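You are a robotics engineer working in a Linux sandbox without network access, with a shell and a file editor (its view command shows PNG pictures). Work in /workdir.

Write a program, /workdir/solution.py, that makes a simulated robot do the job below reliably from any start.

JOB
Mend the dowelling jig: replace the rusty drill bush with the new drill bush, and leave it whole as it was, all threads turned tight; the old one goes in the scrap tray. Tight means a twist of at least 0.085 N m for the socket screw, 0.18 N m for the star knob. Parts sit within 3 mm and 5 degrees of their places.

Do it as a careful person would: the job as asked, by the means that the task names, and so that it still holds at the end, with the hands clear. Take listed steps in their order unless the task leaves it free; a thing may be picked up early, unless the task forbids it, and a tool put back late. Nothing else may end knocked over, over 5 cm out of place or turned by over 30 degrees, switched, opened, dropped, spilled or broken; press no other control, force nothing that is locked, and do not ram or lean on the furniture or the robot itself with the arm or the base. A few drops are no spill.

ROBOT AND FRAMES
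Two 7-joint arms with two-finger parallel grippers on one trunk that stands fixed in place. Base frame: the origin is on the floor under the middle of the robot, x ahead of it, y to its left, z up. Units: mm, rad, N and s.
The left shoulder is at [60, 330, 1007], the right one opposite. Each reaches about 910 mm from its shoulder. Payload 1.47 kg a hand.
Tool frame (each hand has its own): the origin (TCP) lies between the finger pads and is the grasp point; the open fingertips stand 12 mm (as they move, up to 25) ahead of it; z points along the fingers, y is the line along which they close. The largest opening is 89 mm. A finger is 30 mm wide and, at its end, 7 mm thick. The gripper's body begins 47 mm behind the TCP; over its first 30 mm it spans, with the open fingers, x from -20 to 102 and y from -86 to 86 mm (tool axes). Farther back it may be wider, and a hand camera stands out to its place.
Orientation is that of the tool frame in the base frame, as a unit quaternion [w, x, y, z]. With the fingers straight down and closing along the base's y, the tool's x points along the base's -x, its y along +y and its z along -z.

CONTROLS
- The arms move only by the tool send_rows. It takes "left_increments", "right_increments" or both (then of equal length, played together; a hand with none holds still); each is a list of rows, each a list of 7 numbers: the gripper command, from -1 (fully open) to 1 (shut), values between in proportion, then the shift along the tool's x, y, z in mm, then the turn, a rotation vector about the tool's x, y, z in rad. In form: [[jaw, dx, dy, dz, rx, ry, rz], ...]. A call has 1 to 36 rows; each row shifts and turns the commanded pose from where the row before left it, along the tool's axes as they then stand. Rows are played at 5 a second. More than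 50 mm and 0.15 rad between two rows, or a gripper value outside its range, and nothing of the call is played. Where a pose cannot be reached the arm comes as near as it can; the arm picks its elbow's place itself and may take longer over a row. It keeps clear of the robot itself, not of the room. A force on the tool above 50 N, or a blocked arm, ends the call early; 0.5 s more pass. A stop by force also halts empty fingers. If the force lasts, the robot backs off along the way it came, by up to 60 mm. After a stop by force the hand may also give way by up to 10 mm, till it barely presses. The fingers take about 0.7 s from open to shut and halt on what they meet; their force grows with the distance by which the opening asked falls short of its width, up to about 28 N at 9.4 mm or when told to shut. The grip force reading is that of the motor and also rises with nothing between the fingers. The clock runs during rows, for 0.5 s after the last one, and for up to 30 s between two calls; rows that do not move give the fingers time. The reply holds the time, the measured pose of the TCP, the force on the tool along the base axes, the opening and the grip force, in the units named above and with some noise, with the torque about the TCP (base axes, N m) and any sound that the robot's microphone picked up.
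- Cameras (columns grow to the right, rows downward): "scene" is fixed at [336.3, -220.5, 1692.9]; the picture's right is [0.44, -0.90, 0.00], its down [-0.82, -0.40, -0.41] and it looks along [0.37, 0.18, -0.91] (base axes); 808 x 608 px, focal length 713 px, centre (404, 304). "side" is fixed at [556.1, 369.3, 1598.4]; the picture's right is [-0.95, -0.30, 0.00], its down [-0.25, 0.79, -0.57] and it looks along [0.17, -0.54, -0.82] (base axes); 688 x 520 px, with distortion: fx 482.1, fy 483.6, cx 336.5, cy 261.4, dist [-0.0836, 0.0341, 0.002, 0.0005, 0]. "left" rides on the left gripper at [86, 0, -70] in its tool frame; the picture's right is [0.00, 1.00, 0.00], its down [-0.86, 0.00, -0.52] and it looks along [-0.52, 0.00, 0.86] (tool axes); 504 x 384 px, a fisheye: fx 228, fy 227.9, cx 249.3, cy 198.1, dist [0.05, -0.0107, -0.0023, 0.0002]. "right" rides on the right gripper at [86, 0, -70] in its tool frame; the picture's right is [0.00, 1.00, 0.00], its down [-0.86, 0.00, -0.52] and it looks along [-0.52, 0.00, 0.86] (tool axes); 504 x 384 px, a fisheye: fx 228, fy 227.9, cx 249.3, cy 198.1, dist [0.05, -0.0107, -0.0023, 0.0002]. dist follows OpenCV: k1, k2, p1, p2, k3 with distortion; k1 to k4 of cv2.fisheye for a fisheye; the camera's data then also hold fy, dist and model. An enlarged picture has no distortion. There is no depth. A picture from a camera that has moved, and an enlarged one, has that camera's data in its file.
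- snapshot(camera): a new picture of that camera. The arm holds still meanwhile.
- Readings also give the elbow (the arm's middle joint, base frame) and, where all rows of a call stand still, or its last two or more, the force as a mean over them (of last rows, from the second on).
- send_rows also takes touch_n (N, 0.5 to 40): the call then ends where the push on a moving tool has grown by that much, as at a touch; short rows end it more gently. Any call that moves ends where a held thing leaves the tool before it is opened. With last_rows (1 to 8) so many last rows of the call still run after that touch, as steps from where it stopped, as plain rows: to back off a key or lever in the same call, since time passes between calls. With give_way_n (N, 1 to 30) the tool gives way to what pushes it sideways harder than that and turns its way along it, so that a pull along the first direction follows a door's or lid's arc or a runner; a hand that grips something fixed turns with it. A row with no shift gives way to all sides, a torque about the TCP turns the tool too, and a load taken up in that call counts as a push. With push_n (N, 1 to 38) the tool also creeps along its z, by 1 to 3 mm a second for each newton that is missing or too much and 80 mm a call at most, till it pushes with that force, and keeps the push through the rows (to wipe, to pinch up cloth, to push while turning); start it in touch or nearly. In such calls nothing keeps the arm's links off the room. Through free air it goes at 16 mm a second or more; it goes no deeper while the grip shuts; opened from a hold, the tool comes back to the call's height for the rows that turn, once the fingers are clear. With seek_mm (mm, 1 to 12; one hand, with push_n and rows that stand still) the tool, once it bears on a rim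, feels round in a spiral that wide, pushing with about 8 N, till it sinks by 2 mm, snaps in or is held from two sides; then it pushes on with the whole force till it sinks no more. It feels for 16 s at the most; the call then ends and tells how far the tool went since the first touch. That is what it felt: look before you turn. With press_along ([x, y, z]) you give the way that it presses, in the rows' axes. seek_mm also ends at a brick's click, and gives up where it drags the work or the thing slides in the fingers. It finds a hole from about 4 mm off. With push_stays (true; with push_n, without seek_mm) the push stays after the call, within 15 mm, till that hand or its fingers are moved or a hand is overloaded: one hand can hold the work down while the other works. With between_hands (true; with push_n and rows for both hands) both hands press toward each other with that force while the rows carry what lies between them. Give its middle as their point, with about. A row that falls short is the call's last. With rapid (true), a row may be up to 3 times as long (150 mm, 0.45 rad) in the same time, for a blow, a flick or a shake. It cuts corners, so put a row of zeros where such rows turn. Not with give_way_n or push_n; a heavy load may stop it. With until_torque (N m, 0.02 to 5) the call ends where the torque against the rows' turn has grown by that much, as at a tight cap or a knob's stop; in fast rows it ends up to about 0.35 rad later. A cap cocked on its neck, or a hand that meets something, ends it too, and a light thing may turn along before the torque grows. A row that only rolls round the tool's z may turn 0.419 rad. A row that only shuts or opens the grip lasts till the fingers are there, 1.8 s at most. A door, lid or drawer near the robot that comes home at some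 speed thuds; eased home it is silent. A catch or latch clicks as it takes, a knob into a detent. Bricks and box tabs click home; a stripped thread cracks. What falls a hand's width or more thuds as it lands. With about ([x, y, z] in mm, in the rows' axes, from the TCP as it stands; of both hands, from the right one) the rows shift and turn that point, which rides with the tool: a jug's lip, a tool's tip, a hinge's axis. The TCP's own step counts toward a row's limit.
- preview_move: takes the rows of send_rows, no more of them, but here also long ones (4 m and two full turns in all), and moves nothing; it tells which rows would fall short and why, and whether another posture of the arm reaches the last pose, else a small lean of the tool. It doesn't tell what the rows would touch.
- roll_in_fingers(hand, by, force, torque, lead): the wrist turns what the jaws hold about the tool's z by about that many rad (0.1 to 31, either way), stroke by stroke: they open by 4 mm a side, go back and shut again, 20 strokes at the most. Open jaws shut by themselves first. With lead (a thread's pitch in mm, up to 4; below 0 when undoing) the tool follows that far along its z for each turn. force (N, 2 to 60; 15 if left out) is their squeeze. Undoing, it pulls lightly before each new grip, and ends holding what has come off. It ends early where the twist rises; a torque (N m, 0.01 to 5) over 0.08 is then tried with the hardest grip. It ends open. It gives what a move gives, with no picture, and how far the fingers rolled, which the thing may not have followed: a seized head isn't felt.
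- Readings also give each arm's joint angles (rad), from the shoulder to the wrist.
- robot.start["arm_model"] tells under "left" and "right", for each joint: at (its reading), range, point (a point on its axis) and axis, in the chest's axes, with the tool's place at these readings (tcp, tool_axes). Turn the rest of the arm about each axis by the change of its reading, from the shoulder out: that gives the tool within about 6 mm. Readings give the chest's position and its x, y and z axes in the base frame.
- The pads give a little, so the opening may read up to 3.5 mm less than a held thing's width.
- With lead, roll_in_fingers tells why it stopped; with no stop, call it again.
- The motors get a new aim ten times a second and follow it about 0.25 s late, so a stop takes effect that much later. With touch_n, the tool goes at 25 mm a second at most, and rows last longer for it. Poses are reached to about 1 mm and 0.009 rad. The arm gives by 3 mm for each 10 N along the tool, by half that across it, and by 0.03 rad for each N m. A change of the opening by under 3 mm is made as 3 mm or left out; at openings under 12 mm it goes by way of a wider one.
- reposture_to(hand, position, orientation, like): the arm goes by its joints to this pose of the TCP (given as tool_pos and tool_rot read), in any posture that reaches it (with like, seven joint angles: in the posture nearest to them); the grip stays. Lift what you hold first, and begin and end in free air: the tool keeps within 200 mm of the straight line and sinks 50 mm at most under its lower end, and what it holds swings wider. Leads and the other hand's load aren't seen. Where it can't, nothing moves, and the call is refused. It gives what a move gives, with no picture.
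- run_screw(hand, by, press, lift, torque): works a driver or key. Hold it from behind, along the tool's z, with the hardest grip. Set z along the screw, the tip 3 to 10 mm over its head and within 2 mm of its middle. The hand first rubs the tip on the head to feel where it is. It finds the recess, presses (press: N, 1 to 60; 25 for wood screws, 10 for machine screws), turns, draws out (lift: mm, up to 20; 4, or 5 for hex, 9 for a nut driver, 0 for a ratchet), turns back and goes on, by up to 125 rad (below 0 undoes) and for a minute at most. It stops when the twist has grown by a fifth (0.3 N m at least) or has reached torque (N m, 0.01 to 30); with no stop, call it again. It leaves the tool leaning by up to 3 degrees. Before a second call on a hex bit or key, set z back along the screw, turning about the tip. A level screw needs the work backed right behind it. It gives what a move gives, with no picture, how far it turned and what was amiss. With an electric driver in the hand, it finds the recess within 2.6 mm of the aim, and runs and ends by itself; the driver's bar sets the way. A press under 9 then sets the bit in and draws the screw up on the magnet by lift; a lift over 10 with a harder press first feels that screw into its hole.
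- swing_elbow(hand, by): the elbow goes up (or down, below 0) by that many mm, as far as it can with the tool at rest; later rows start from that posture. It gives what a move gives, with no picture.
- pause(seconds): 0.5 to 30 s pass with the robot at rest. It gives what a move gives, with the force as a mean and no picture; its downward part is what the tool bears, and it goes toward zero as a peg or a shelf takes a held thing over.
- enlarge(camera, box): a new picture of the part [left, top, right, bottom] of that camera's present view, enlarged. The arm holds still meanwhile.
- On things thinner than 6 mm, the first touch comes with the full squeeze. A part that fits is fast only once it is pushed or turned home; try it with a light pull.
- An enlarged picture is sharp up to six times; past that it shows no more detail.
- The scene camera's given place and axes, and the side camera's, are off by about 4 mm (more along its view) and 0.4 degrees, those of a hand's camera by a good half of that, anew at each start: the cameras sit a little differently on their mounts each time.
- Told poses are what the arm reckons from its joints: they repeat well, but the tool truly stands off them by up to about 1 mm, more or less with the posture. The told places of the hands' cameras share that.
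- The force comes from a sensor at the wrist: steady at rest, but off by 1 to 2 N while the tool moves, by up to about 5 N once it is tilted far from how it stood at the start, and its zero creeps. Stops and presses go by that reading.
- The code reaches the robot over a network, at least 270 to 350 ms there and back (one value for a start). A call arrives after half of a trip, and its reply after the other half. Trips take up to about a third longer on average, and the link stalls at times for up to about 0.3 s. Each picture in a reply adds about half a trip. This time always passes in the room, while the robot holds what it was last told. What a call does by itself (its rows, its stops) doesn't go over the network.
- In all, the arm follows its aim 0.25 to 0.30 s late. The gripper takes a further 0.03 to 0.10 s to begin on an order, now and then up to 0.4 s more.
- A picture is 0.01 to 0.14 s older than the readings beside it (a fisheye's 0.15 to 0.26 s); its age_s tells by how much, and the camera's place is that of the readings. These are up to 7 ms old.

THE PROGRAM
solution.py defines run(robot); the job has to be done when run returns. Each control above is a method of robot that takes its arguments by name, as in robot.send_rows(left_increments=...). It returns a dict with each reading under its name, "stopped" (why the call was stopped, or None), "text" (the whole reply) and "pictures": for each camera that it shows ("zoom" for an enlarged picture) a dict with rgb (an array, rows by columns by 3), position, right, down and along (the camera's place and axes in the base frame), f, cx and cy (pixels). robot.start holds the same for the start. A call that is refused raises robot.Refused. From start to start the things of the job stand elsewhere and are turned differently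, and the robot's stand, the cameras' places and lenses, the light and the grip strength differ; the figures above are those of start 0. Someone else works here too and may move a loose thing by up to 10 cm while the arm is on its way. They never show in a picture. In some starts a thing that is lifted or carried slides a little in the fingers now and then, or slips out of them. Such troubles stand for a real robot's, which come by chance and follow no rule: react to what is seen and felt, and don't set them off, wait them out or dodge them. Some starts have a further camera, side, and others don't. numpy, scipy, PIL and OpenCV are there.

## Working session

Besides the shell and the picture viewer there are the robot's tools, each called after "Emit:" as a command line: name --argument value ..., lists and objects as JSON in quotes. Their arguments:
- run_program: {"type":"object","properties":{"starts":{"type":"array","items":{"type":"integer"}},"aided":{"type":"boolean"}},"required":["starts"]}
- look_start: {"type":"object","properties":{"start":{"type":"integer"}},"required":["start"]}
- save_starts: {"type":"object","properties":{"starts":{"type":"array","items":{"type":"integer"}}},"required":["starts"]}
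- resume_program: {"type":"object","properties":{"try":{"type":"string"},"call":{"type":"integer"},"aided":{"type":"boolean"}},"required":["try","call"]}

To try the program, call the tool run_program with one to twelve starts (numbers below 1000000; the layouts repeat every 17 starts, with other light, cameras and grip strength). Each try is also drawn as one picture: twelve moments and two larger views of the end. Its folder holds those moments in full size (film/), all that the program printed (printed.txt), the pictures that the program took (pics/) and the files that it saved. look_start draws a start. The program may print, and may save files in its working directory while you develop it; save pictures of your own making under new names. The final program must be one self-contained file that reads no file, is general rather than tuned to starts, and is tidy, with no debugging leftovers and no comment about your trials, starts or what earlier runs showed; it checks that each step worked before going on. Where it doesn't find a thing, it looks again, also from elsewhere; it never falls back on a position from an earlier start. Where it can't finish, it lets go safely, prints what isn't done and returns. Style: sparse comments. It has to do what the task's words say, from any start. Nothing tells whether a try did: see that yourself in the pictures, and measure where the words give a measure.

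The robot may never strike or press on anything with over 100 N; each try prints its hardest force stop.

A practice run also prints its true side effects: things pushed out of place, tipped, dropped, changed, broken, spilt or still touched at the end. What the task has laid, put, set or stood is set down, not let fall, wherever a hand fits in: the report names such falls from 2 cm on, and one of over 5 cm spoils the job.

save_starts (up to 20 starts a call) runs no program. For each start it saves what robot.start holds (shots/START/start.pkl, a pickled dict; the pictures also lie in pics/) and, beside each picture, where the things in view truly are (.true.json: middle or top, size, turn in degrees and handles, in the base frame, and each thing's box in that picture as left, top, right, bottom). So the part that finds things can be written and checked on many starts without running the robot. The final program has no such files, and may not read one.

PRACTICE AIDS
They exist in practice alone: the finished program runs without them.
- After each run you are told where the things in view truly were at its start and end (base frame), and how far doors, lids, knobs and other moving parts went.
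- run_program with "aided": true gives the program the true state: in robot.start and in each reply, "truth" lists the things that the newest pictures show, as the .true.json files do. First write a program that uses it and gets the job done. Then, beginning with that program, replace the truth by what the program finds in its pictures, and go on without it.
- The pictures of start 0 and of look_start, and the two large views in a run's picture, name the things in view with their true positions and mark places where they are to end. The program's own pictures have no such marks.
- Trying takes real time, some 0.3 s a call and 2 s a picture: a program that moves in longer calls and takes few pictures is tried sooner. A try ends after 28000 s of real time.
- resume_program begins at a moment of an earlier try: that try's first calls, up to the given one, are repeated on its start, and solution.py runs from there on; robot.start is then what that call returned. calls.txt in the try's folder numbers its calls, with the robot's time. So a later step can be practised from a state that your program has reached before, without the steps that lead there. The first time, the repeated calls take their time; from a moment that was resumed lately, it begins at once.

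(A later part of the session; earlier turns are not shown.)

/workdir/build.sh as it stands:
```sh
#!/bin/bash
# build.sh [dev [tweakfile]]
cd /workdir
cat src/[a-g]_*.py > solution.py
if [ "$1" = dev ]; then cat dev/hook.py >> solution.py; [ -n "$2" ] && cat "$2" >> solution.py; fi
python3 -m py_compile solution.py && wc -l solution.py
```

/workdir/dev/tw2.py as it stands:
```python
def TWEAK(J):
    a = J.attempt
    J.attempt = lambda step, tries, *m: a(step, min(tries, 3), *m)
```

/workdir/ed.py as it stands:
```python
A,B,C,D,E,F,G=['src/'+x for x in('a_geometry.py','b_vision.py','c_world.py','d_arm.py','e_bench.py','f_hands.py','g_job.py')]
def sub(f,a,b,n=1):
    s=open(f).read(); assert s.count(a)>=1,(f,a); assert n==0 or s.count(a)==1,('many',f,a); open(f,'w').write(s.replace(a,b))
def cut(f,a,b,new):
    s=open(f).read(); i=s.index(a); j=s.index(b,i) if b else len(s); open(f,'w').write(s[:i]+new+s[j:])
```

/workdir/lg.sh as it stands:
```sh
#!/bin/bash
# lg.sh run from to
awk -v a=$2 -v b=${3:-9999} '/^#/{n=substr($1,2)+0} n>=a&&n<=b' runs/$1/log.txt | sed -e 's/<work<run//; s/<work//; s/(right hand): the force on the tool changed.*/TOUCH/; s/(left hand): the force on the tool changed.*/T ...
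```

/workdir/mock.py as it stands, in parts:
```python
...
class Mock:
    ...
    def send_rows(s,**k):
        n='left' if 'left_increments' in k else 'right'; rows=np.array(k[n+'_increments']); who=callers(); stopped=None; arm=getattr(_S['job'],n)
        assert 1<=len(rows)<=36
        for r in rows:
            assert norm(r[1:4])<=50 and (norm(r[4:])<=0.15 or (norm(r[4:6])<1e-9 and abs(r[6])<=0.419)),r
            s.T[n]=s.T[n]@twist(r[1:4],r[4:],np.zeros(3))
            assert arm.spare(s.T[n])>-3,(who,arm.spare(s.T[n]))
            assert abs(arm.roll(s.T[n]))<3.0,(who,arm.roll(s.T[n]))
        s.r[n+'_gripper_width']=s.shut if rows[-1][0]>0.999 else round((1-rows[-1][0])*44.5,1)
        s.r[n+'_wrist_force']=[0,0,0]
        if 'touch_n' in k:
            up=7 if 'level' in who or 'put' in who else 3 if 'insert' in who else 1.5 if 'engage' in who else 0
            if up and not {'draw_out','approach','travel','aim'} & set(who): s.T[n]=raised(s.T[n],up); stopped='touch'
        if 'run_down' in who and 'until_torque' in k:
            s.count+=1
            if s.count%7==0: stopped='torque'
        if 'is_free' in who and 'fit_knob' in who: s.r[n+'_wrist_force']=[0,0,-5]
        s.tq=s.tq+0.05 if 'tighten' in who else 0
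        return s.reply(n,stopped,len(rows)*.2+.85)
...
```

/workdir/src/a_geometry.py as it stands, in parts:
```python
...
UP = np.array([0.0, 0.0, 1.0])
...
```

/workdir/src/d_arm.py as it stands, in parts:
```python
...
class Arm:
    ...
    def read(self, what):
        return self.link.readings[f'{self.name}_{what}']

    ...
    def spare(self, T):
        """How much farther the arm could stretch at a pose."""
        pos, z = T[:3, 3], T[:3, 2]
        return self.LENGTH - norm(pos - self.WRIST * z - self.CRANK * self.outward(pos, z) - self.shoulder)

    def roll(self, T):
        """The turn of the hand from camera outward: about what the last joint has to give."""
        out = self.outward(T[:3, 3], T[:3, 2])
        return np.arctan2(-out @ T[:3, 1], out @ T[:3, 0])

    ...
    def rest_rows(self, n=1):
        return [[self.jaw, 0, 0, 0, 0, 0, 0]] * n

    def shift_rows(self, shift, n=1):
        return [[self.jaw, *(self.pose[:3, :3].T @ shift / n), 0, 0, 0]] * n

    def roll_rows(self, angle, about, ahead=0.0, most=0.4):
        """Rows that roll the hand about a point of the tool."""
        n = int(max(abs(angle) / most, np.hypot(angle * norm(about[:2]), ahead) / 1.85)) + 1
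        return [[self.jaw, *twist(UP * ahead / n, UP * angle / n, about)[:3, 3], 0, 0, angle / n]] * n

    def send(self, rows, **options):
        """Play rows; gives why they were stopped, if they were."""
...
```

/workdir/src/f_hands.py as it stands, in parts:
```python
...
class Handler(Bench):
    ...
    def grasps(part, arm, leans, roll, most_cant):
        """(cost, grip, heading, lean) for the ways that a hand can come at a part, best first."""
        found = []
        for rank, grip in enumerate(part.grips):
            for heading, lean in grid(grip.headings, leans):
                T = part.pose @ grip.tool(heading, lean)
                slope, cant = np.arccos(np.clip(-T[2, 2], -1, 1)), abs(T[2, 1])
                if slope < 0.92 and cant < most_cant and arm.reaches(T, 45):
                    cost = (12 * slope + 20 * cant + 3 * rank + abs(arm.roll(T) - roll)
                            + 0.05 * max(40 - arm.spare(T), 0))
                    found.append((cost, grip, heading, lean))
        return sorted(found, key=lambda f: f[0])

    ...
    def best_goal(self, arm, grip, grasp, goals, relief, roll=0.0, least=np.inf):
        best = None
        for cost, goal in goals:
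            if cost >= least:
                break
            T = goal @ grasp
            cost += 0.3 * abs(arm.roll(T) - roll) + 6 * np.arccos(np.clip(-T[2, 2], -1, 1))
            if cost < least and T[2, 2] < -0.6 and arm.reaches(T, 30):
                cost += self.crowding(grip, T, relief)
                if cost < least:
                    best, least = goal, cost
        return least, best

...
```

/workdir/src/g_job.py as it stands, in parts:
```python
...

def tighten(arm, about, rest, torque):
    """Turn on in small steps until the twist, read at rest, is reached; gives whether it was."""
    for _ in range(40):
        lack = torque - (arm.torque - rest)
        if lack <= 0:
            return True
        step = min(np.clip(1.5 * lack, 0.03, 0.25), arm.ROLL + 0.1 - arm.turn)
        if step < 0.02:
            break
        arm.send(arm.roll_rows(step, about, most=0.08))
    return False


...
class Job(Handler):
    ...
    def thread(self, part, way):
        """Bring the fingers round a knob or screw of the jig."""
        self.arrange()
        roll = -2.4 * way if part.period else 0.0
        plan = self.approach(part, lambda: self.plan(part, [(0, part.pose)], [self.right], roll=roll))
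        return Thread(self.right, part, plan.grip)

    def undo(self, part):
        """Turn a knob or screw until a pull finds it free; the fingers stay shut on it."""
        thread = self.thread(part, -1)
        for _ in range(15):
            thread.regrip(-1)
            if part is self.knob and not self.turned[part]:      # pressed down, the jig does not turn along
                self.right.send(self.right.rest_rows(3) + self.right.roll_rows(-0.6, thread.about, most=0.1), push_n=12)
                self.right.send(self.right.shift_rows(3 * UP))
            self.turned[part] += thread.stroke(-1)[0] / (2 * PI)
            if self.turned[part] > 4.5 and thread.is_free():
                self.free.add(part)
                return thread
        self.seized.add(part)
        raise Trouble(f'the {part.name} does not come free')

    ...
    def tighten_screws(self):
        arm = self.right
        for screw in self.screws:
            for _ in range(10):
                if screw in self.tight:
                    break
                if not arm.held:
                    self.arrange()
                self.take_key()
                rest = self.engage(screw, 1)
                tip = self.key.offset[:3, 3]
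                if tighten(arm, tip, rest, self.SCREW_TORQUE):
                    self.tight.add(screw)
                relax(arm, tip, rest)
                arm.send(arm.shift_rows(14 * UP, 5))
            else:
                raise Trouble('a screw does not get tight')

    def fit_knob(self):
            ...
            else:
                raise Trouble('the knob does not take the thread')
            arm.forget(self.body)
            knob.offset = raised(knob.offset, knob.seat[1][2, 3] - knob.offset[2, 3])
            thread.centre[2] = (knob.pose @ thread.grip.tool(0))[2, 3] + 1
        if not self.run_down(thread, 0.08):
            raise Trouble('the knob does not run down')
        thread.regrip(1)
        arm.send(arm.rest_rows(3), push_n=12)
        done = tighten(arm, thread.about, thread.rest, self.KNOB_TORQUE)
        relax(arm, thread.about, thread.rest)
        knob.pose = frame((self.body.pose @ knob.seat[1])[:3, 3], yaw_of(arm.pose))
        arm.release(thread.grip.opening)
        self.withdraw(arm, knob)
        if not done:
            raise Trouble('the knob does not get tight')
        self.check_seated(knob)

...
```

```bash
cd /workdir && cat > /tmp/e.py <<'EOF'
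exec(open('ed.py').read())
sub(G,"""                self.right.send(self.right.rest_rows(3) + self.right.roll_rows(-0.6, thread.about, most=0.1), push_n=12)
                self.right.send(self.right.shift_rows(3 * UP))
""","""                arm.send(arm.rest_rows(3) + arm.roll_rows(-0.6, thread.about, most=0.1), push_n=12)
""")
sub(G,"""        thread = self.thread(part, -1)
""","""        arm, thread = self.right, self.thread(part, -1)
""")
sub(G,"def tighten(arm, about, rest, torque):","def tighten(arm, about, rest, torque, push):")
sub(G,"arm.send(arm.roll_rows(step, about, most=0.08))","arm.send(arm.roll_rows(step, about, most=0.08), push_n=push, push_stays=True)")
sub(G,"tighten(arm, tip, rest, self.SCREW_TORQUE)","tighten(arm, tip, rest, self.SCREW_TORQUE, 8)")
sub(G,"""        arm.send(arm.rest_rows(3), push_n=12)
        done = tighten(arm, thread.about, thread.rest, self.KNOB_TORQUE)""","""        arm.send(arm.rest_rows(3), push_n=12, push_stays=True)
        done = tighten(arm, thread.about, thread.rest, self.KNOB_TORQUE, 12)""")
EOF
python3 /tmp/e.py; ./build.sh dev dev/tw2.py; (for n in 4 5 6 7 8 9 10; do python3 mock.py $n; done > /tmp/m1.txt 2>&1 &  for n in 11 12 13 14 15 16; do python3 mock.py $n; done > /tmp/m2.txt 2>&1; wait); cat /tmp/m1.txt /tmp/m2.txt; grep -h "plan rusty\|plan jig" /tmp/mock{4,5,6,7,8,9,10,11,12,13,14,15,16}/log.txt
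```

```text
2017 solution.py
#382 The jig is mended.
4 sim time 826.3499999999999 calls 382
#37   the jig does not slide freely
#438 The jig is mended.
5 sim time 955.5999999999989 calls 438
#382 The jig is mended.
6 sim time 833.3500000000003 calls 382
#36   the jig does not slide freely
#446 The jig is mended.
7 sim time 961.2999999999993 calls 446
#37   the jig does not slide freely
#402 The jig is mended.
8 sim time 869.6999999999992 calls 402
#427 The jig is mended.
9 sim time 931.799999999999 calls 427
#37   the jig does not slide freely
#402 The jig is mended.
10 sim time 868.3000000000001 calls 402
#37   the jig does not slide freely
#444 The jig is mended.
11 sim time 969.9999999999984 calls 444
#36   the jig does not slide freely
#450 The jig is mended.
12 sim time 977.6999999999995 calls 450
#424 The jig is mended.
13 sim time 924.6499999999988 calls 424
#37   the jig does not slide freely
#402 The jig is mended.
14 sim time 867.6999999999997 calls 402
#430 The jig is mended.
15 sim time 935.9499999999995 calls 430
#427 The jig is mended.
16 sim time 928.7999999999995 calls 427
     plan rusty bush right w14 at [ 653. -120.  818.] slope 10 roll 0.74 -> [ 792. -403.  812.] slope 10 roll -2.23 3.4s
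     plan jig right w56 at [ 725. -144.  790.] slope 0 roll -1.25 -> [ 705. -144.  790.] slope 0 roll -1.24 0.1s
     plan rusty bush right w14 at [ 690. -179.  811.] slope 20 roll 1.47 -> [ 833. -448.  805.] slope 20 roll 0.13 4.9s
     plan rusty bush right w14 at [ 623. -162.  818.] slope 10 roll 0.51 -> [ 792. -452.  812.] slope 10 roll -2.57 4.0s
     plan jig left w56 at [678.  53. 790.] slope 0 roll 0.90 -> [638.  23. 790.] slope 0 roll 0.84 0.1s
     plan rusty bush right w14 at [635. -22. 818.] slope 10 roll 0.07 -> [ 792. -347.  812.] slope 10 roll 2.10 3.7s
     plan jig right w56 at [638.  23. 790.] slope 0 roll -1.27 -> [662.  41. 790.] slope 0 roll -1.26 0.0s
     plan jig right w56 at [621.  21. 790.] slope 0 roll -0.31 -> [598. -64. 790.] slope 0 roll -0.61 0.1s
     plan rusty bush right w14 at [606. -21. 818.] slope 10 roll 0.71 -> [ 792. -348.  812.] slope 10 roll 2.28 2.0s
     plan jig right w56 at [638.  10. 790.] slope 0 roll -0.54 -> [657.  48. 790.] slope 0 roll -0.41 0.0s
     plan rusty bush right w14 at [ 592. -185.  818.] slope 10 roll 0.09 -> [ 792. -398.  812.] slope 10 roll 2.21 3.1s
     plan jig right w56 at [ 625. -221.  790.] slope 0 roll 1.19 -> [ 633. -212.  790.] slope 0 roll 0.80 0.1s
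     plan rusty bush right w14 at [ 660. -246.  818.] slope 10 roll -0.46 -> [ 792. -398.  812.] slope 10 roll 2.30 3.7s
     plan jig right w56 at [ 633. -212.  790.] slope 0 roll 0.80 -> [ 625. -221.  790.] slope 0 roll 1.19 0.0s
     plan jig right w56 at [649.  -1. 790.] slope 0 roll -1.18 -> [629. -21. 790.] slope 0 roll -1.20 0.1s
     plan rusty bush right w14 at [613.  17. 811.] slope 10 roll -0.66 -> [ 787. -300.  805.] slope 10 roll 0.04 3.0s
     plan jig right w56 at [619.  63. 790.] slope 0 roll -1.08 -> [639.  83. 790.] slope 0 roll -1.07 0.0s
     plan jig left w56 at [652.  64. 790.] slope 0 roll 0.68 -> [622.  24. 790.] slope 0 roll 0.60 0.1s
     plan rusty bush right w14 at [629. -19. 818.] slope 10 roll 0.11 -> [ 792. -347.  812.] slope 10 roll 2.10 3.3s
     plan jig right w56 at [622.  24. 790.] slope 0 roll -1.48 -> [649.  60. 790.] slope 0 roll -1.46 0.0s
     plan rusty bush right w14 at [ 676. -111.  818.] slope 10 roll 0.74 -> [ 792. -297.  812.] slope 10 roll 2.17 4.0s
     plan jig right w56 at [ 672. -121.  790.] slope 0 roll -0.47 -> [ 638. -146.  790.] slope 0 roll -0.70 0.1s
     plan rusty bush right w14 at [ 649. -105.  818.] slope 10 roll 0.55 -> [ 792. -353.  812.] slope 10 roll -2.16 2.0s
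     plan jig right w56 at [684. -76. 790.] slope 0 roll -0.62 -> [716. -65. 790.] slope 0 roll -0.48 0.0s
     plan rusty bush right w14 at [ 622. -140.  818.] slope 10 roll 0.03 -> [ 792. -347.  812.] slope 10 roll 2.10 2.2s
     plan rusty bush right w14 at [ 635. -203.  818.] slope 10 roll -0.02 -> [ 793. -448.  812.] slope 10 roll 2.41 2.1s
```

```bash
cd /workdir && cat > /tmp/e.py <<'EOF'
exec(open('ed.py').read())
sub(F,"""            cost += 0.3 * abs(arm.roll(T) - roll) + 6 * np.arccos(np.clip(-T[2, 2], -1, 1))
""","""            cost += 0.5 * abs(arm.roll(T) - roll) + 6 * np.arccos(np.clip(-T[2, 2], -1, 1)) + arm.strain(T)
""")
sub(F,"""                    cost = (12 * slope + 20 * cant + 3 * rank + abs(arm.roll(T) - roll)
                            + 0.05 * max(40 - arm.spare(T), 0))
""","""                    cost = 12 * slope + 20 * cant + 3 * rank + abs(arm.roll(T) - roll) + arm.strain(T)
""")
sub(D,"""    def roll(self, T):""","""    def strain(self, T):
        return 0.05 * max(40 - self.spare(T), 0)

    def roll(self, T):""")
EOF
python3 /tmp/e.py; sed -i "s/{'draw_out','approach','travel','aim'}/{'draw_out','approach','travel','aim','drag'}/" mock.py; ./build.sh dev dev/tw2.py; python3 mock.py 5
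```

```text
2019 solution.py
#436 The jig is mended.
5 sim time 950.149999999999 calls 436
```

Emit:
run_program --starts '[0,2,8,5]' --aided true

```text
start 0: the program ran to its end; ended at 777 s after 271 calls; force stops 0; side effects: none; picture: runs/019_start0/film.png
truly, at the start (base frame, mm): dowelling jig body middle [637.0, -106.0, 782.0], turned -43.0 degrees; drill bush middle [607.0, -91.0, 779.0], turned -43.0 degrees; drill bush middle [662.0, 167.0, 769.0], turned -64.0 degrees; drill bush middle [654.0, -135.0, 779.0], turned -43.0 degrees; keeper plate middle [637.0, -106.0, 792.0], turned -43.0 degrees; stop bar middle [649.0, -93.0, 801.0], turned -43.0 degrees; socket screw middle [589.0, -74.0, 786.0], turned -43.0 degrees; socket screw middle [672.0, -152.0, 786.0], turned -43.0 degrees; star knob middle [649.0, -93.0, 820.0], turned -43.0 degrees; rusty drill bush middle [630.0, -113.0, 779.0], turned -43.0 degrees; scrap tray top [790.0, -350.0, 753.0], turned -90.0 degrees; tee handle hex key middle [633.0, -349.0, 810.0], turned -90.0 degrees; jig repair job board middle [705.0, -100.0, 767.0], turned -90.0 degrees
truly, at the end (base frame, mm): dowelling jig body middle [632.0, -105.0, 782.0], turned -43.0 degrees; drill bush middle [602.0, -91.0, 779.0], turned -39.0 degrees; drill bush middle [575.0, 130.0, 769.0], turned -65.0 degrees; drill bush middle [649.0, -133.0, 779.0], turned -43.0 degrees; keeper plate middle [632.0, -104.0, 792.0], turned -42.0 degrees; stop bar middle [616.0, -189.0, 757.0], turned -42.0 degrees; socket screw middle [583.0, -73.0, 791.0], turned -123.0 degrees; socket screw middle [667.0, -151.0, 791.0], turned -78.0 degrees; star knob middle [725.0, -188.0, 760.0], turned 17.0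 degrees; rusty drill bush middle [625.0, -112.0, 779.0], turned -42.0 degrees; scrap tray top [790.0, -350.0, 753.0], turned -90.0 degrees; tee handle hex key middle [633.0, -349.0, 810.0], turned -90.0 degrees; buffing cloth middle [728.0, -659.0, 759.0], its own corners [[616.0, -683.0, 741.0], [723.0, -680.0, 741.0], [851.0, -581.0, 741.0], [709.0, -714.0, 762.0]], 20% lying open; scrap tray middle [790.0, -350.0, 760.0], turned -90.0 degrees
#207   the keeper plate is stuck
#209   there is no room for the keeper plate
#211   there is no room for the keeper plate
#212   there is no room for the keeper plate
#241   the right arm did not get there (stopped in row 1 (right hand): the force on the tool changed by as much as was asked; the commanded pose now lies on the row's line, as far along as the tool got)
#242   the keeper plate is stuck
#243   the keeper plate is stuck
#245   there is no room for the keeper plate
#263   the right arm did not get there (stopped in row 2 (right hand): the force on the tool changed by as much as was asked; the commanded pose now lies on the row's line, as far along as the tool got)
#265   there is no room for the keeper plate
#266   there is no room for the keeper plate
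#267   there is no room for the keeper plate
#270 Not done: take the keeper plate off, tell the rusty bush, scrap the rusty bush, fit the new bush, fit the keeper plate, run the screws down, tighten the screws, put the key back, fit the stop bar, fit and tighten the knob, slide the jig back, take the hands away.

start 2: the program ran to its end; ended at 897 s after 315 calls; force stops 0; side effects: none; picture: runs/019_start2/film.png
truly, at the start (base frame, mm): dowelling jig body middle [704.0, -205.0, 782.0], turned -40.0 degrees; drill bush middle [673.0, -192.0, 779.0], turned -40.0 degrees; drill bush middle [840.0, 148.0, 749.0], turned 22.0 degrees; drill bush middle [722.0, -233.0, 779.0], turned -40.0 degrees; keeper plate middle [704.0, -205.0, 792.0], turned -40.0 degrees; stop bar middle [715.0, -192.0, 801.0], turned -40.0 degrees; socket screw middle [654.0, -176.0, 786.0], turned -40.0 degrees; socket screw middle [741.0, -249.0, 786.0], turned -40.0 degrees; star knob middle [715.0, -192.0, 820.0], turned -40.0 degrees; rusty drill bush middle [698.0, -213.0, 779.0], turned -40.0 degrees; scrap tray top [790.0, -450.0, 753.0], turned -90.0 degrees; tee handle hex key middle [633.0, -449.0, 810.0], turned -90.0 degrees
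truly, at the end (base frame, mm): dowelling jig body middle [699.0, -207.0, 782.0], turned -39.0 degrees; drill bush middle [668.0, -194.0, 779.0], turned -37.0 degrees; drill bush middle [693.0, -215.0, 779.0], turned -82.0 degrees; drill bush middle [718.0, -235.0, 779.0], turned -39.0 degrees; keeper plate middle [699.0, -207.0, 792.0], turned -39.0 degrees; stop bar middle [709.0, -107.0, 757.0], turned -38.0 degrees; socket screw middle [648.0, -179.0, 791.0], turned 140.0 degrees; socket screw middle [737.0, -251.0, 791.0], turned -147.0 degrees; star knob middle [619.0, -118.0, 760.0], turned 22.0 degrees; rusty drill bush middle [793.0, -452.0, 773.0], turned 60.0 degrees; scrap tray top [790.0, -450.0, 753.0], turned -90.0 degrees; tee handle hex key middle [634.0, -449.0, 810.0], turned -90.0 degrees; scrap tray middle [790.0, -450.0, 760.0], turned -90.0 degrees; buffing cloth middle [728.0, -759.0, 759.0], its own corners [[616.0, -783.0, 741.0], [723.0, -780.0, 741.0], [851.0, -681.0, 741.0], [709.0, -814.0, 762.0]], 20% lying open; jig repair job board middle [705.0, -200.0, 767.0], turned -90.0 degrees
#285   the socket screw is not in its place
#314   there is no way to take the socket screw
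#314   there is no way to take the socket screw
#314 Not done: run the screws down, tighten the screws, put the key back, fit the stop bar, fit and tighten the knob, slide the jig back, take the hands away.

start 8: the program ran to its end; ended at 858 s after 323 calls; force stops 0; side effects: none; picture: runs/019_start8/film.png
truly, at the start (base frame, mm): dowelling jig body middle [648.0, 53.0, 782.0], turned -130.0 degrees; drill bush middle [660.0, 84.0, 779.0], turned -130.0 degrees; drill bush middle [766.0, 215.0, 769.0], turned -169.0 degrees; drill bush middle [619.0, 35.0, 779.0], turned -130.0 degrees; keeper plate middle [648.0, 53.0, 792.0], turned -130.0 degrees; stop bar middle [661.0, 43.0, 801.0], turned -130.0 degrees; socket screw middle [677.0, 103.0, 786.0], turned -130.0 degrees; socket screw middle [603.0, 16.0, 786.0], turned -130.0 degrees; star knob middle [661.0, 42.0, 820.0], turned -130.0 degrees; rusty drill bush middle [640.0, 60.0, 779.0], turned -130.0 degrees; scrap tray top [790.0, -350.0, 753.0], turned -90.0 degrees; tee handle hex key middle [636.0, -349.0, 810.0], turned -90.0 degrees; jig repair job board middle [705.0, -100.0, 767.0], turned -90.0 degrees
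truly, at the end (base frame, mm): dowelling jig body middle [624.0, -40.0, 782.0], turned -118.0 degrees; drill bush middle [630.0, -7.0, 779.0], turned -119.0 degrees; drill bush middle [615.0, -35.0, 779.0], turned 104.0 degrees; drill bush middle [600.0, -63.0, 779.0], turned -118.0 degrees; keeper plate middle [624.0, -40.0, 792.0], turned -118.0 degrees; stop bar middle [729.0, -192.0, 757.0], turned -116.0 degrees; socket screw middle [642.0, 15.0, 790.0], turned 154.0 degrees; socket screw middle [588.0, -86.0, 791.0], turned 136.0 degrees; star knob middle [599.0, -163.0, 760.0], turned -38.0 degrees; rusty drill bush middle [793.0, -353.0, 773.0], turned 105.0 degrees; scrap tray top [790.0, -350.0, 753.0], turned -90.0 degrees; tee handle hex key middle [637.0, -349.0, 810.0], turned -89.0 degrees; buffing cloth middle [728.0, -659.0, 759.0], its own corners [[616.0, -683.0, 741.0], [723.0, -680.0, 741.0], [851.0, -581.0, 741.0], [709.0, -714.0, 762.0]], 20% lying open; scrap tray middle [790.0, -350.0, 760.0], turned -90.0 degrees
#303   the socket screw is not in its place
#313   the socket screw is not where it was
#322   there is no way to take the socket screw
#322 Not done: run the screws down, tighten the screws, put the key back, fit the stop bar, fit and tighten the knob, slide the jig back, take the hands away.

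start 5: the program ran to its end; ended at 973 s after 366 calls; force stops 0; side effects: none; picture: runs/019_start5/film.png
truly, at the start (base frame, mm): dowelling jig body middle [723.0, -186.0, 782.0], turned -93.0 degrees; drill bush middle [715.0, -153.0, 779.0], turned -93.0 degrees; drill bush middle [797.0, 78.0, 769.0], turned -74.0 degrees; drill bush middle [712.0, -217.0, 779.0], turned -93.0 degrees; keeper plate middle [724.0, -186.0, 792.0], turned -93.0 degrees; stop bar middle [741.0, -187.0, 801.0], turned -93.0 degrees; socket screw middle [717.0, -128.0, 786.0], turned -93.0 degrees; socket screw middle [710.0, -242.0, 786.0], turned -93.0 degrees; star knob middle [740.0, -187.0, 820.0], turned -93.0 degrees; rusty drill bush middle [713.0, -185.0, 779.0], turned -93.0 degrees; scrap tray top [840.0, -450.0, 753.0], turned -90.0 degrees; tee handle hex key middle [683.0, -449.0, 810.0], turned -90.0 degrees
truly, at the end (base frame, mm): dowelling jig body middle [711.0, -185.0, 782.0], turned -89.0 degrees; drill bush middle [701.0, -153.0, 779.0], turned -89.0 degrees; drill bush middle [702.0, -185.0, 779.0], turned -121.0 degrees; drill bush middle [702.0, -217.0, 779.0], turned -90.0 degrees; keeper plate middle [711.0, -185.0, 795.0], turned -88.0 degrees; stop bar middle [638.0, -189.0, 757.0], turned -88.0 degrees; socket screw middle [700.0, -128.0, 785.0], turned 108.0 degrees; socket screw middle [702.0, -242.0, 791.0], turned -142.0 degrees; star knob middle [638.0, -89.0, 760.0], turned -38.0 degrees; rusty drill bush middle [842.0, -450.0, 773.0], turned -164.0 degrees; scrap tray top [840.0, -450.0, 753.0], turned -90.0 degrees; tee handle hex key middle [684.0, -449.0, 810.0], turned -90.0 degrees; scrap tray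 middle [840.0, -450.0, 760.0], turned -90.0 degrees; buffing cloth middle [778.0, -759.0, 759.0], its own corners [[666.0, -783.0, 741.0], [773.0, -780.0, 741.0], [901.0, -681.0, 741.0], [759.0, -814.0, 762.0]], 20% lying open; jig repair job board middle [755.0, -200.0, 767.0], turned -90.0 degrees
#349   the fingers slid off the socket screw
#360   the socket screw is not in its place
#365   there is no way to take the socket screw
#365 Not done: run the screws down, tighten the screws, put the key back, fit the stop bar, fit and tighten the knob, slide the jig back, take the hands away.
```

```bash
cd /workdir; W=200 ./lg.sh 019_start0 56 68; echo; W=200 ./lg.sh 019_start0 180 214
```

```text
#56 201s r shut<regrip<undo<remove_knob x1 p[648.5 -93.2 840.4] tilt0.4 r 2.43 w27.6 F[ 2. -0.6 0.1] Tz0.01 
#57 205s r stroke<undo<remove_knob x14 p[648.3 -91. 841.4] tilt0.3 r -2.79 w27.6 F[ 1.1 1.1 -0.1] Tz0.03 
#58 209s r regrip<undo<remove_knob x17 p[648. -92.3 841.9] tilt0.4 r 2.44 w38.8 F[ 0.4 -0.5 0. ] Tz0.01 
#59 210s r shut<regrip<undo<remove_knob x1 p[647.9 -92.2 841.8] tilt0.4 r 2.44 w27.6 F[ 0.3 -0.4 0.2] Tz0.0 
#60 214s r stroke<undo<remove_knob x14 p[646.2 -91.9 842.2] tilt0.3 r -2.81 w27.6 F[-2.6 0.5 -1.5] Tz-0.01 
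#61 219s r regrip<undo<remove_knob x17 p[648.1 -92.6 843.3] tilt0.4 r 2.43 w38.8 F[ 0.7 -0.4 -0. ] Tz0.02 
#62 220s r regrip<undo<remove_knob x1 p[648.1 -92.4 842. ] tilt0.4 r 2.43 w38.8 F[ 0.8 -0.3 -0.2] Tz0.01 
#63 221s r shut<regrip<undo<remove_knob x1 p[647.7 -92.1 842. ] tilt0.5 r 2.43 w27.6 F[0.1 0.1 0.2] Tz0.02 
#64 225s r stroke<undo<remove_knob x14 p[647.4 -91.6 842.8] tilt0.3 r -2.79 w27.6 F[-0.4 1.3 -0.3] Tz0.01 
#65 229s r regrip<undo<remove_knob x17 p[647.9 -92.3 842. ] tilt0.3 r 2.44 w38.8 F[ 0.6 -0.4 0.2] Tz0.01 
#66 230s r shut<regrip<undo<remove_knob x1 p[647.6 -92.2 842.1] tilt0.5 r 2.45 w27.6 F[ 0. -0.3 0.4] Tz0.01 
#67 234s r stroke<undo<remove_knob x14 p[647.4 -91.6 843. ] tilt0.3 r -2.80 w27.6 F[ 0.1 0.2 -0.1] Tz0.02 
#68 239s r regrip<undo<remove_knob x17 p[647.5 -92. 841.5] tilt0.4 r 2.43 w38.4 F[ 0.6 -0.5 0.1] Tz0.01 

#180 506s r stroke<undo<free_screws x12 p[ 672.2 -141.9 820. ] tilt0.3 r -0.99 w9.6 F[-1. -2.2 -1.6] Tz-0.01 
#181 510s r regrip<undo<free_screws x15 p[ 666.3 -149.7 820.9] tilt0.4 r 2.79 w14.9 F[ 0.6 -0.4 -0.4] Tz0.0 
#182 511s r regrip<undo<free_screws x1 p[ 666.4 -149.9 818.6] tilt0.4 r 2.79 w14.9 F[ 0.3 -0.8 -0.1] Tz0.01 
#183 512s r shut<regrip<undo<free_screws x1 p[ 666.4 -149.7 818.8] tilt0.4 r 2.79 w9.6 F[ 0.2 -0.5 -0. ] Tz0.0 
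#184 515s r stroke<undo<free_screws x12 p[ 672.8 -141. 819.4] tilt0.1 r -0.98 w9.6 F[-0.1 -2.5 -2.2] Tz0.01 
#185 517s r is_free<undo<free_screws x4 p[ 672.3 -140.2 821.2] tilt0.3 r -0.98 w9.6 F[ 0.3 -0.3 -6. ] Tz0.0 
#186 518s r is_free<undo<free_screws x1 p[ 672.9 -140.8 819.4] tilt0.4 r -0.98 w9.6 F[ 0.4 -1.2 -4. ] Tz-0.01 
#187 522s r regrip<undo<free_screws x15 p[ 665.9 -149.3 820.7] tilt0.2 r 2.79 w15.2 F[ 0.7 -0.3 -0.2] Tz0.0 
#188 523s r regrip<undo<free_screws x1 p[ 666.4 -150.3 819.6] tilt0.2 r 2.79 w15.2 F[ 0.7 -0.4 -0.1] Tz0.0 
#189 524s r shut<regrip<undo<free_screws x1 p[ 666.3 -150.1 819.8] tilt0.2 r 2.79 w9.6 F[ 0.6 -0.4 -0. ] Tz0.0 
#190 528s r stroke<undo<free_screws x12 p[ 672.3 -140.6 820.2] tilt0.4 r -0.99 w9.6 F[ 2.2 -0.7 -2.1] Tz0.02 
#191 529s r is_free<undo<free_screws x4 p[ 672.1 -140.6 821. ] tilt0.4 r -0.99 w9.6 F[ 0.9 -0.8 -5.4] Tz0.01 
#192 530s r is_free<undo<free_screws x1 p[ 672.6 -140.9 820. ] tilt0.4 r -0.98 w9.6 F[-0.8 -1. -2.5] Tz-0.02 
#193 534s r regrip<undo<free_screws x15 p[ 666.2 -150.1 820.8] tilt0.2 r 2.79 w14.9 F[ 0.7 -0.9 -0. ] Tz0.0 
#194 535s r regrip<undo<free_screws x1 p[ 666.1 -149.1 819.7] tilt0.2 r 2.79 w14.9 F[ 0.9 -0.9 -0.3] Tz0.0 
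#195 537s r shut<regrip<undo<free_screws x1 p[ 666.3 -149.9 819.7] tilt0.2 r 2.79 w9.6 F[ 1.2 -1.2 -0.4] Tz0.0 
#196 540s r stroke<undo<free_screws x12 p[ 672.1 -141.7 820.8] tilt0.3 r -0.99 w9.6 F[-0.8 -3.1 -0.5] Tz-0.01 
#197 542s r is_free<undo<free_screws x4 p[ 672. -140.2 823.9] tilt0.3 r -0.99 w9.6 F[ 0.6 -1.1 -0.3] Tz-0.01 
#198 542s r is_free<undo<free_screws x1 p[ 672.2 -140.6 820.8] tilt0.3 r -0.99 w9.6 F[ 0.3 -0.7 -0.3] Tz0.01 
#199 544s r release<free_screws x1 p[ 672.4 -140.4 821.2] tilt0.4 r -0.99 w15.2 F[ 0.4 -0.7 -0.2] Tz0.0 
#200 545s r move<withdraw<free_screws x2 p[ 672.3 -140.1 841. ] tilt0.3 r -0.99 w15.2 F[ 0.8 -0.6 -0.5] Tz0.01 
>>> take the keeper plate off
 plan keeper plate right w52 at [ 635. -101. 807.] slope 0 roll 1.10 -> [654. 11. 773.] slope 0 roll 0.98 0.1s
#201 550s r travel<go<approach<take x20 p[ 634.9 -101.7 869.5] tilt0.3 r 1.11 w63.9 F[ 0.9 -0.7 -0.5] Tz0.0 
#202 enlarge right [152, 75, 349, 271] measure<see<approach
 match[25] jig 0.80 moved 1.9 c[633.7 -99.7 782.5] yaw -42.2 tilt 0.0 | err [-1.3 1.3 0.5] ty -42.0 tilt 0
#203 enlarge right [162, 88, 341, 266] refine<_refine<approach
 refine[26] keeper plate True 0.76 moved [-0.06 -0.02 0. ] c[633.6 -99.8 792.5] yaw -42.3 tilt 0.0 | err [-1.4 0.2 0.5] ty -42.0 tilt 6
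#204 553s r move<approach<take<lift_off x2 p[633.8 -99.5 832.8] tilt0.3 r 1.12 w63.9 F[ 0.7 -0.7 -0.5] Tz0.0 
#205 555s r feel<approach<take<lift_off x7 {'touch_n': 4.0} p[ 632.5 -100.2 807.1] tilt0.5 r 1.12 w63.9 F[ 0.5 -0.5 -0.3] Tz0.01 
#206 557s r shut<take<lift_off x1 p[633.2 -99.8 807.6] tilt0.5 r 1.12 w52.7 F[ 2.5 0.2 -0.1] Tz-0.01 
#207 559s r draw_out<lift_off x9 {'touch_n': 5.5} p[ 632.9 -100.7 811.7] tilt0.7 r 1.12 w52.7 F[-0.7 -1.5 -1.8] Tz0.01 row 4 TOUCH
>>> the keeper plate is stuck
#208 562s r draw_out<recover<make_safe x9 {'touch_n': 5.5} p[633.7 -99.9 849.3] tilt0.4 r 1.12 w52.7 F[ 0.5 -0.3 -2.6] Tz0.01 
#209 enlarge right [134, 95, 371, 332] inspect<_inspect<recover
 inspect[27] keeper plate 0.87 off [-0.08 0.76 25.08] moved [-0.51 0.73 0.48] turn [-4.9 -1.7 -0.1] c[633.8 -99.9 833.7] yaw -42.3 tilt 5.8 | err [-1.2 1.1 -0.3] ty -42.0 tilt 6
>>> there is no room for the keeper plate
#210 566s r draw_out<recover<make_safe x9 {'touch_n': 5.5} p[ 633.4 -100.3 886.3] tilt0.4 r 1.12 w52.4 F[ 0.6 -0.6 -2.3] Tz0.0 
#211 enlarge right [135, 95, 374, 334] inspect<_inspect<recover
 inspect[28] keeper plate 0.85 off [-0.36 0.88 25.21] moved [-0.28 0.12 0.13] turn [-0.5 -0. 0. ] c[ 633.2 -100.2 870.5] yaw -42.4 tilt 6.3 | err [-1.8 0.8 -0.5] ty -42.0 tilt 6
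>>> there is no room for the keeper plate
#212 enlarge right [135, 96, 374, 335] inspect<_inspect<recover
 inspect[29] keeper plate 0.85 off [-0.43 0.96 25.39] moved [-0.07 0.08 0.17] turn [0.1 0. 0. ] c[ 633.1 -100.2 870.4] yaw -42.4 tilt 6.2 | err [-1.9 0.8 0.4] ty -42.0 tilt 6
>>> there is no room for the keeper plate
#213 573s r feel<unload<make_safe x36 {'touch_n': 4.0} p[ 632.6 -100.4 815.3] tilt0.7 r 1.12 w52.4 F[ 0.3 -0.6 -3.8] Tz-0.01 row 19 TOUCH
#214 574s r release<let_go<unload<make_safe x1 p[633.6 -99.6 817. ] tilt0.4 r 1.12 w63.9 F[ 0.6 -0.9 -0.7] Tz0.0 
```

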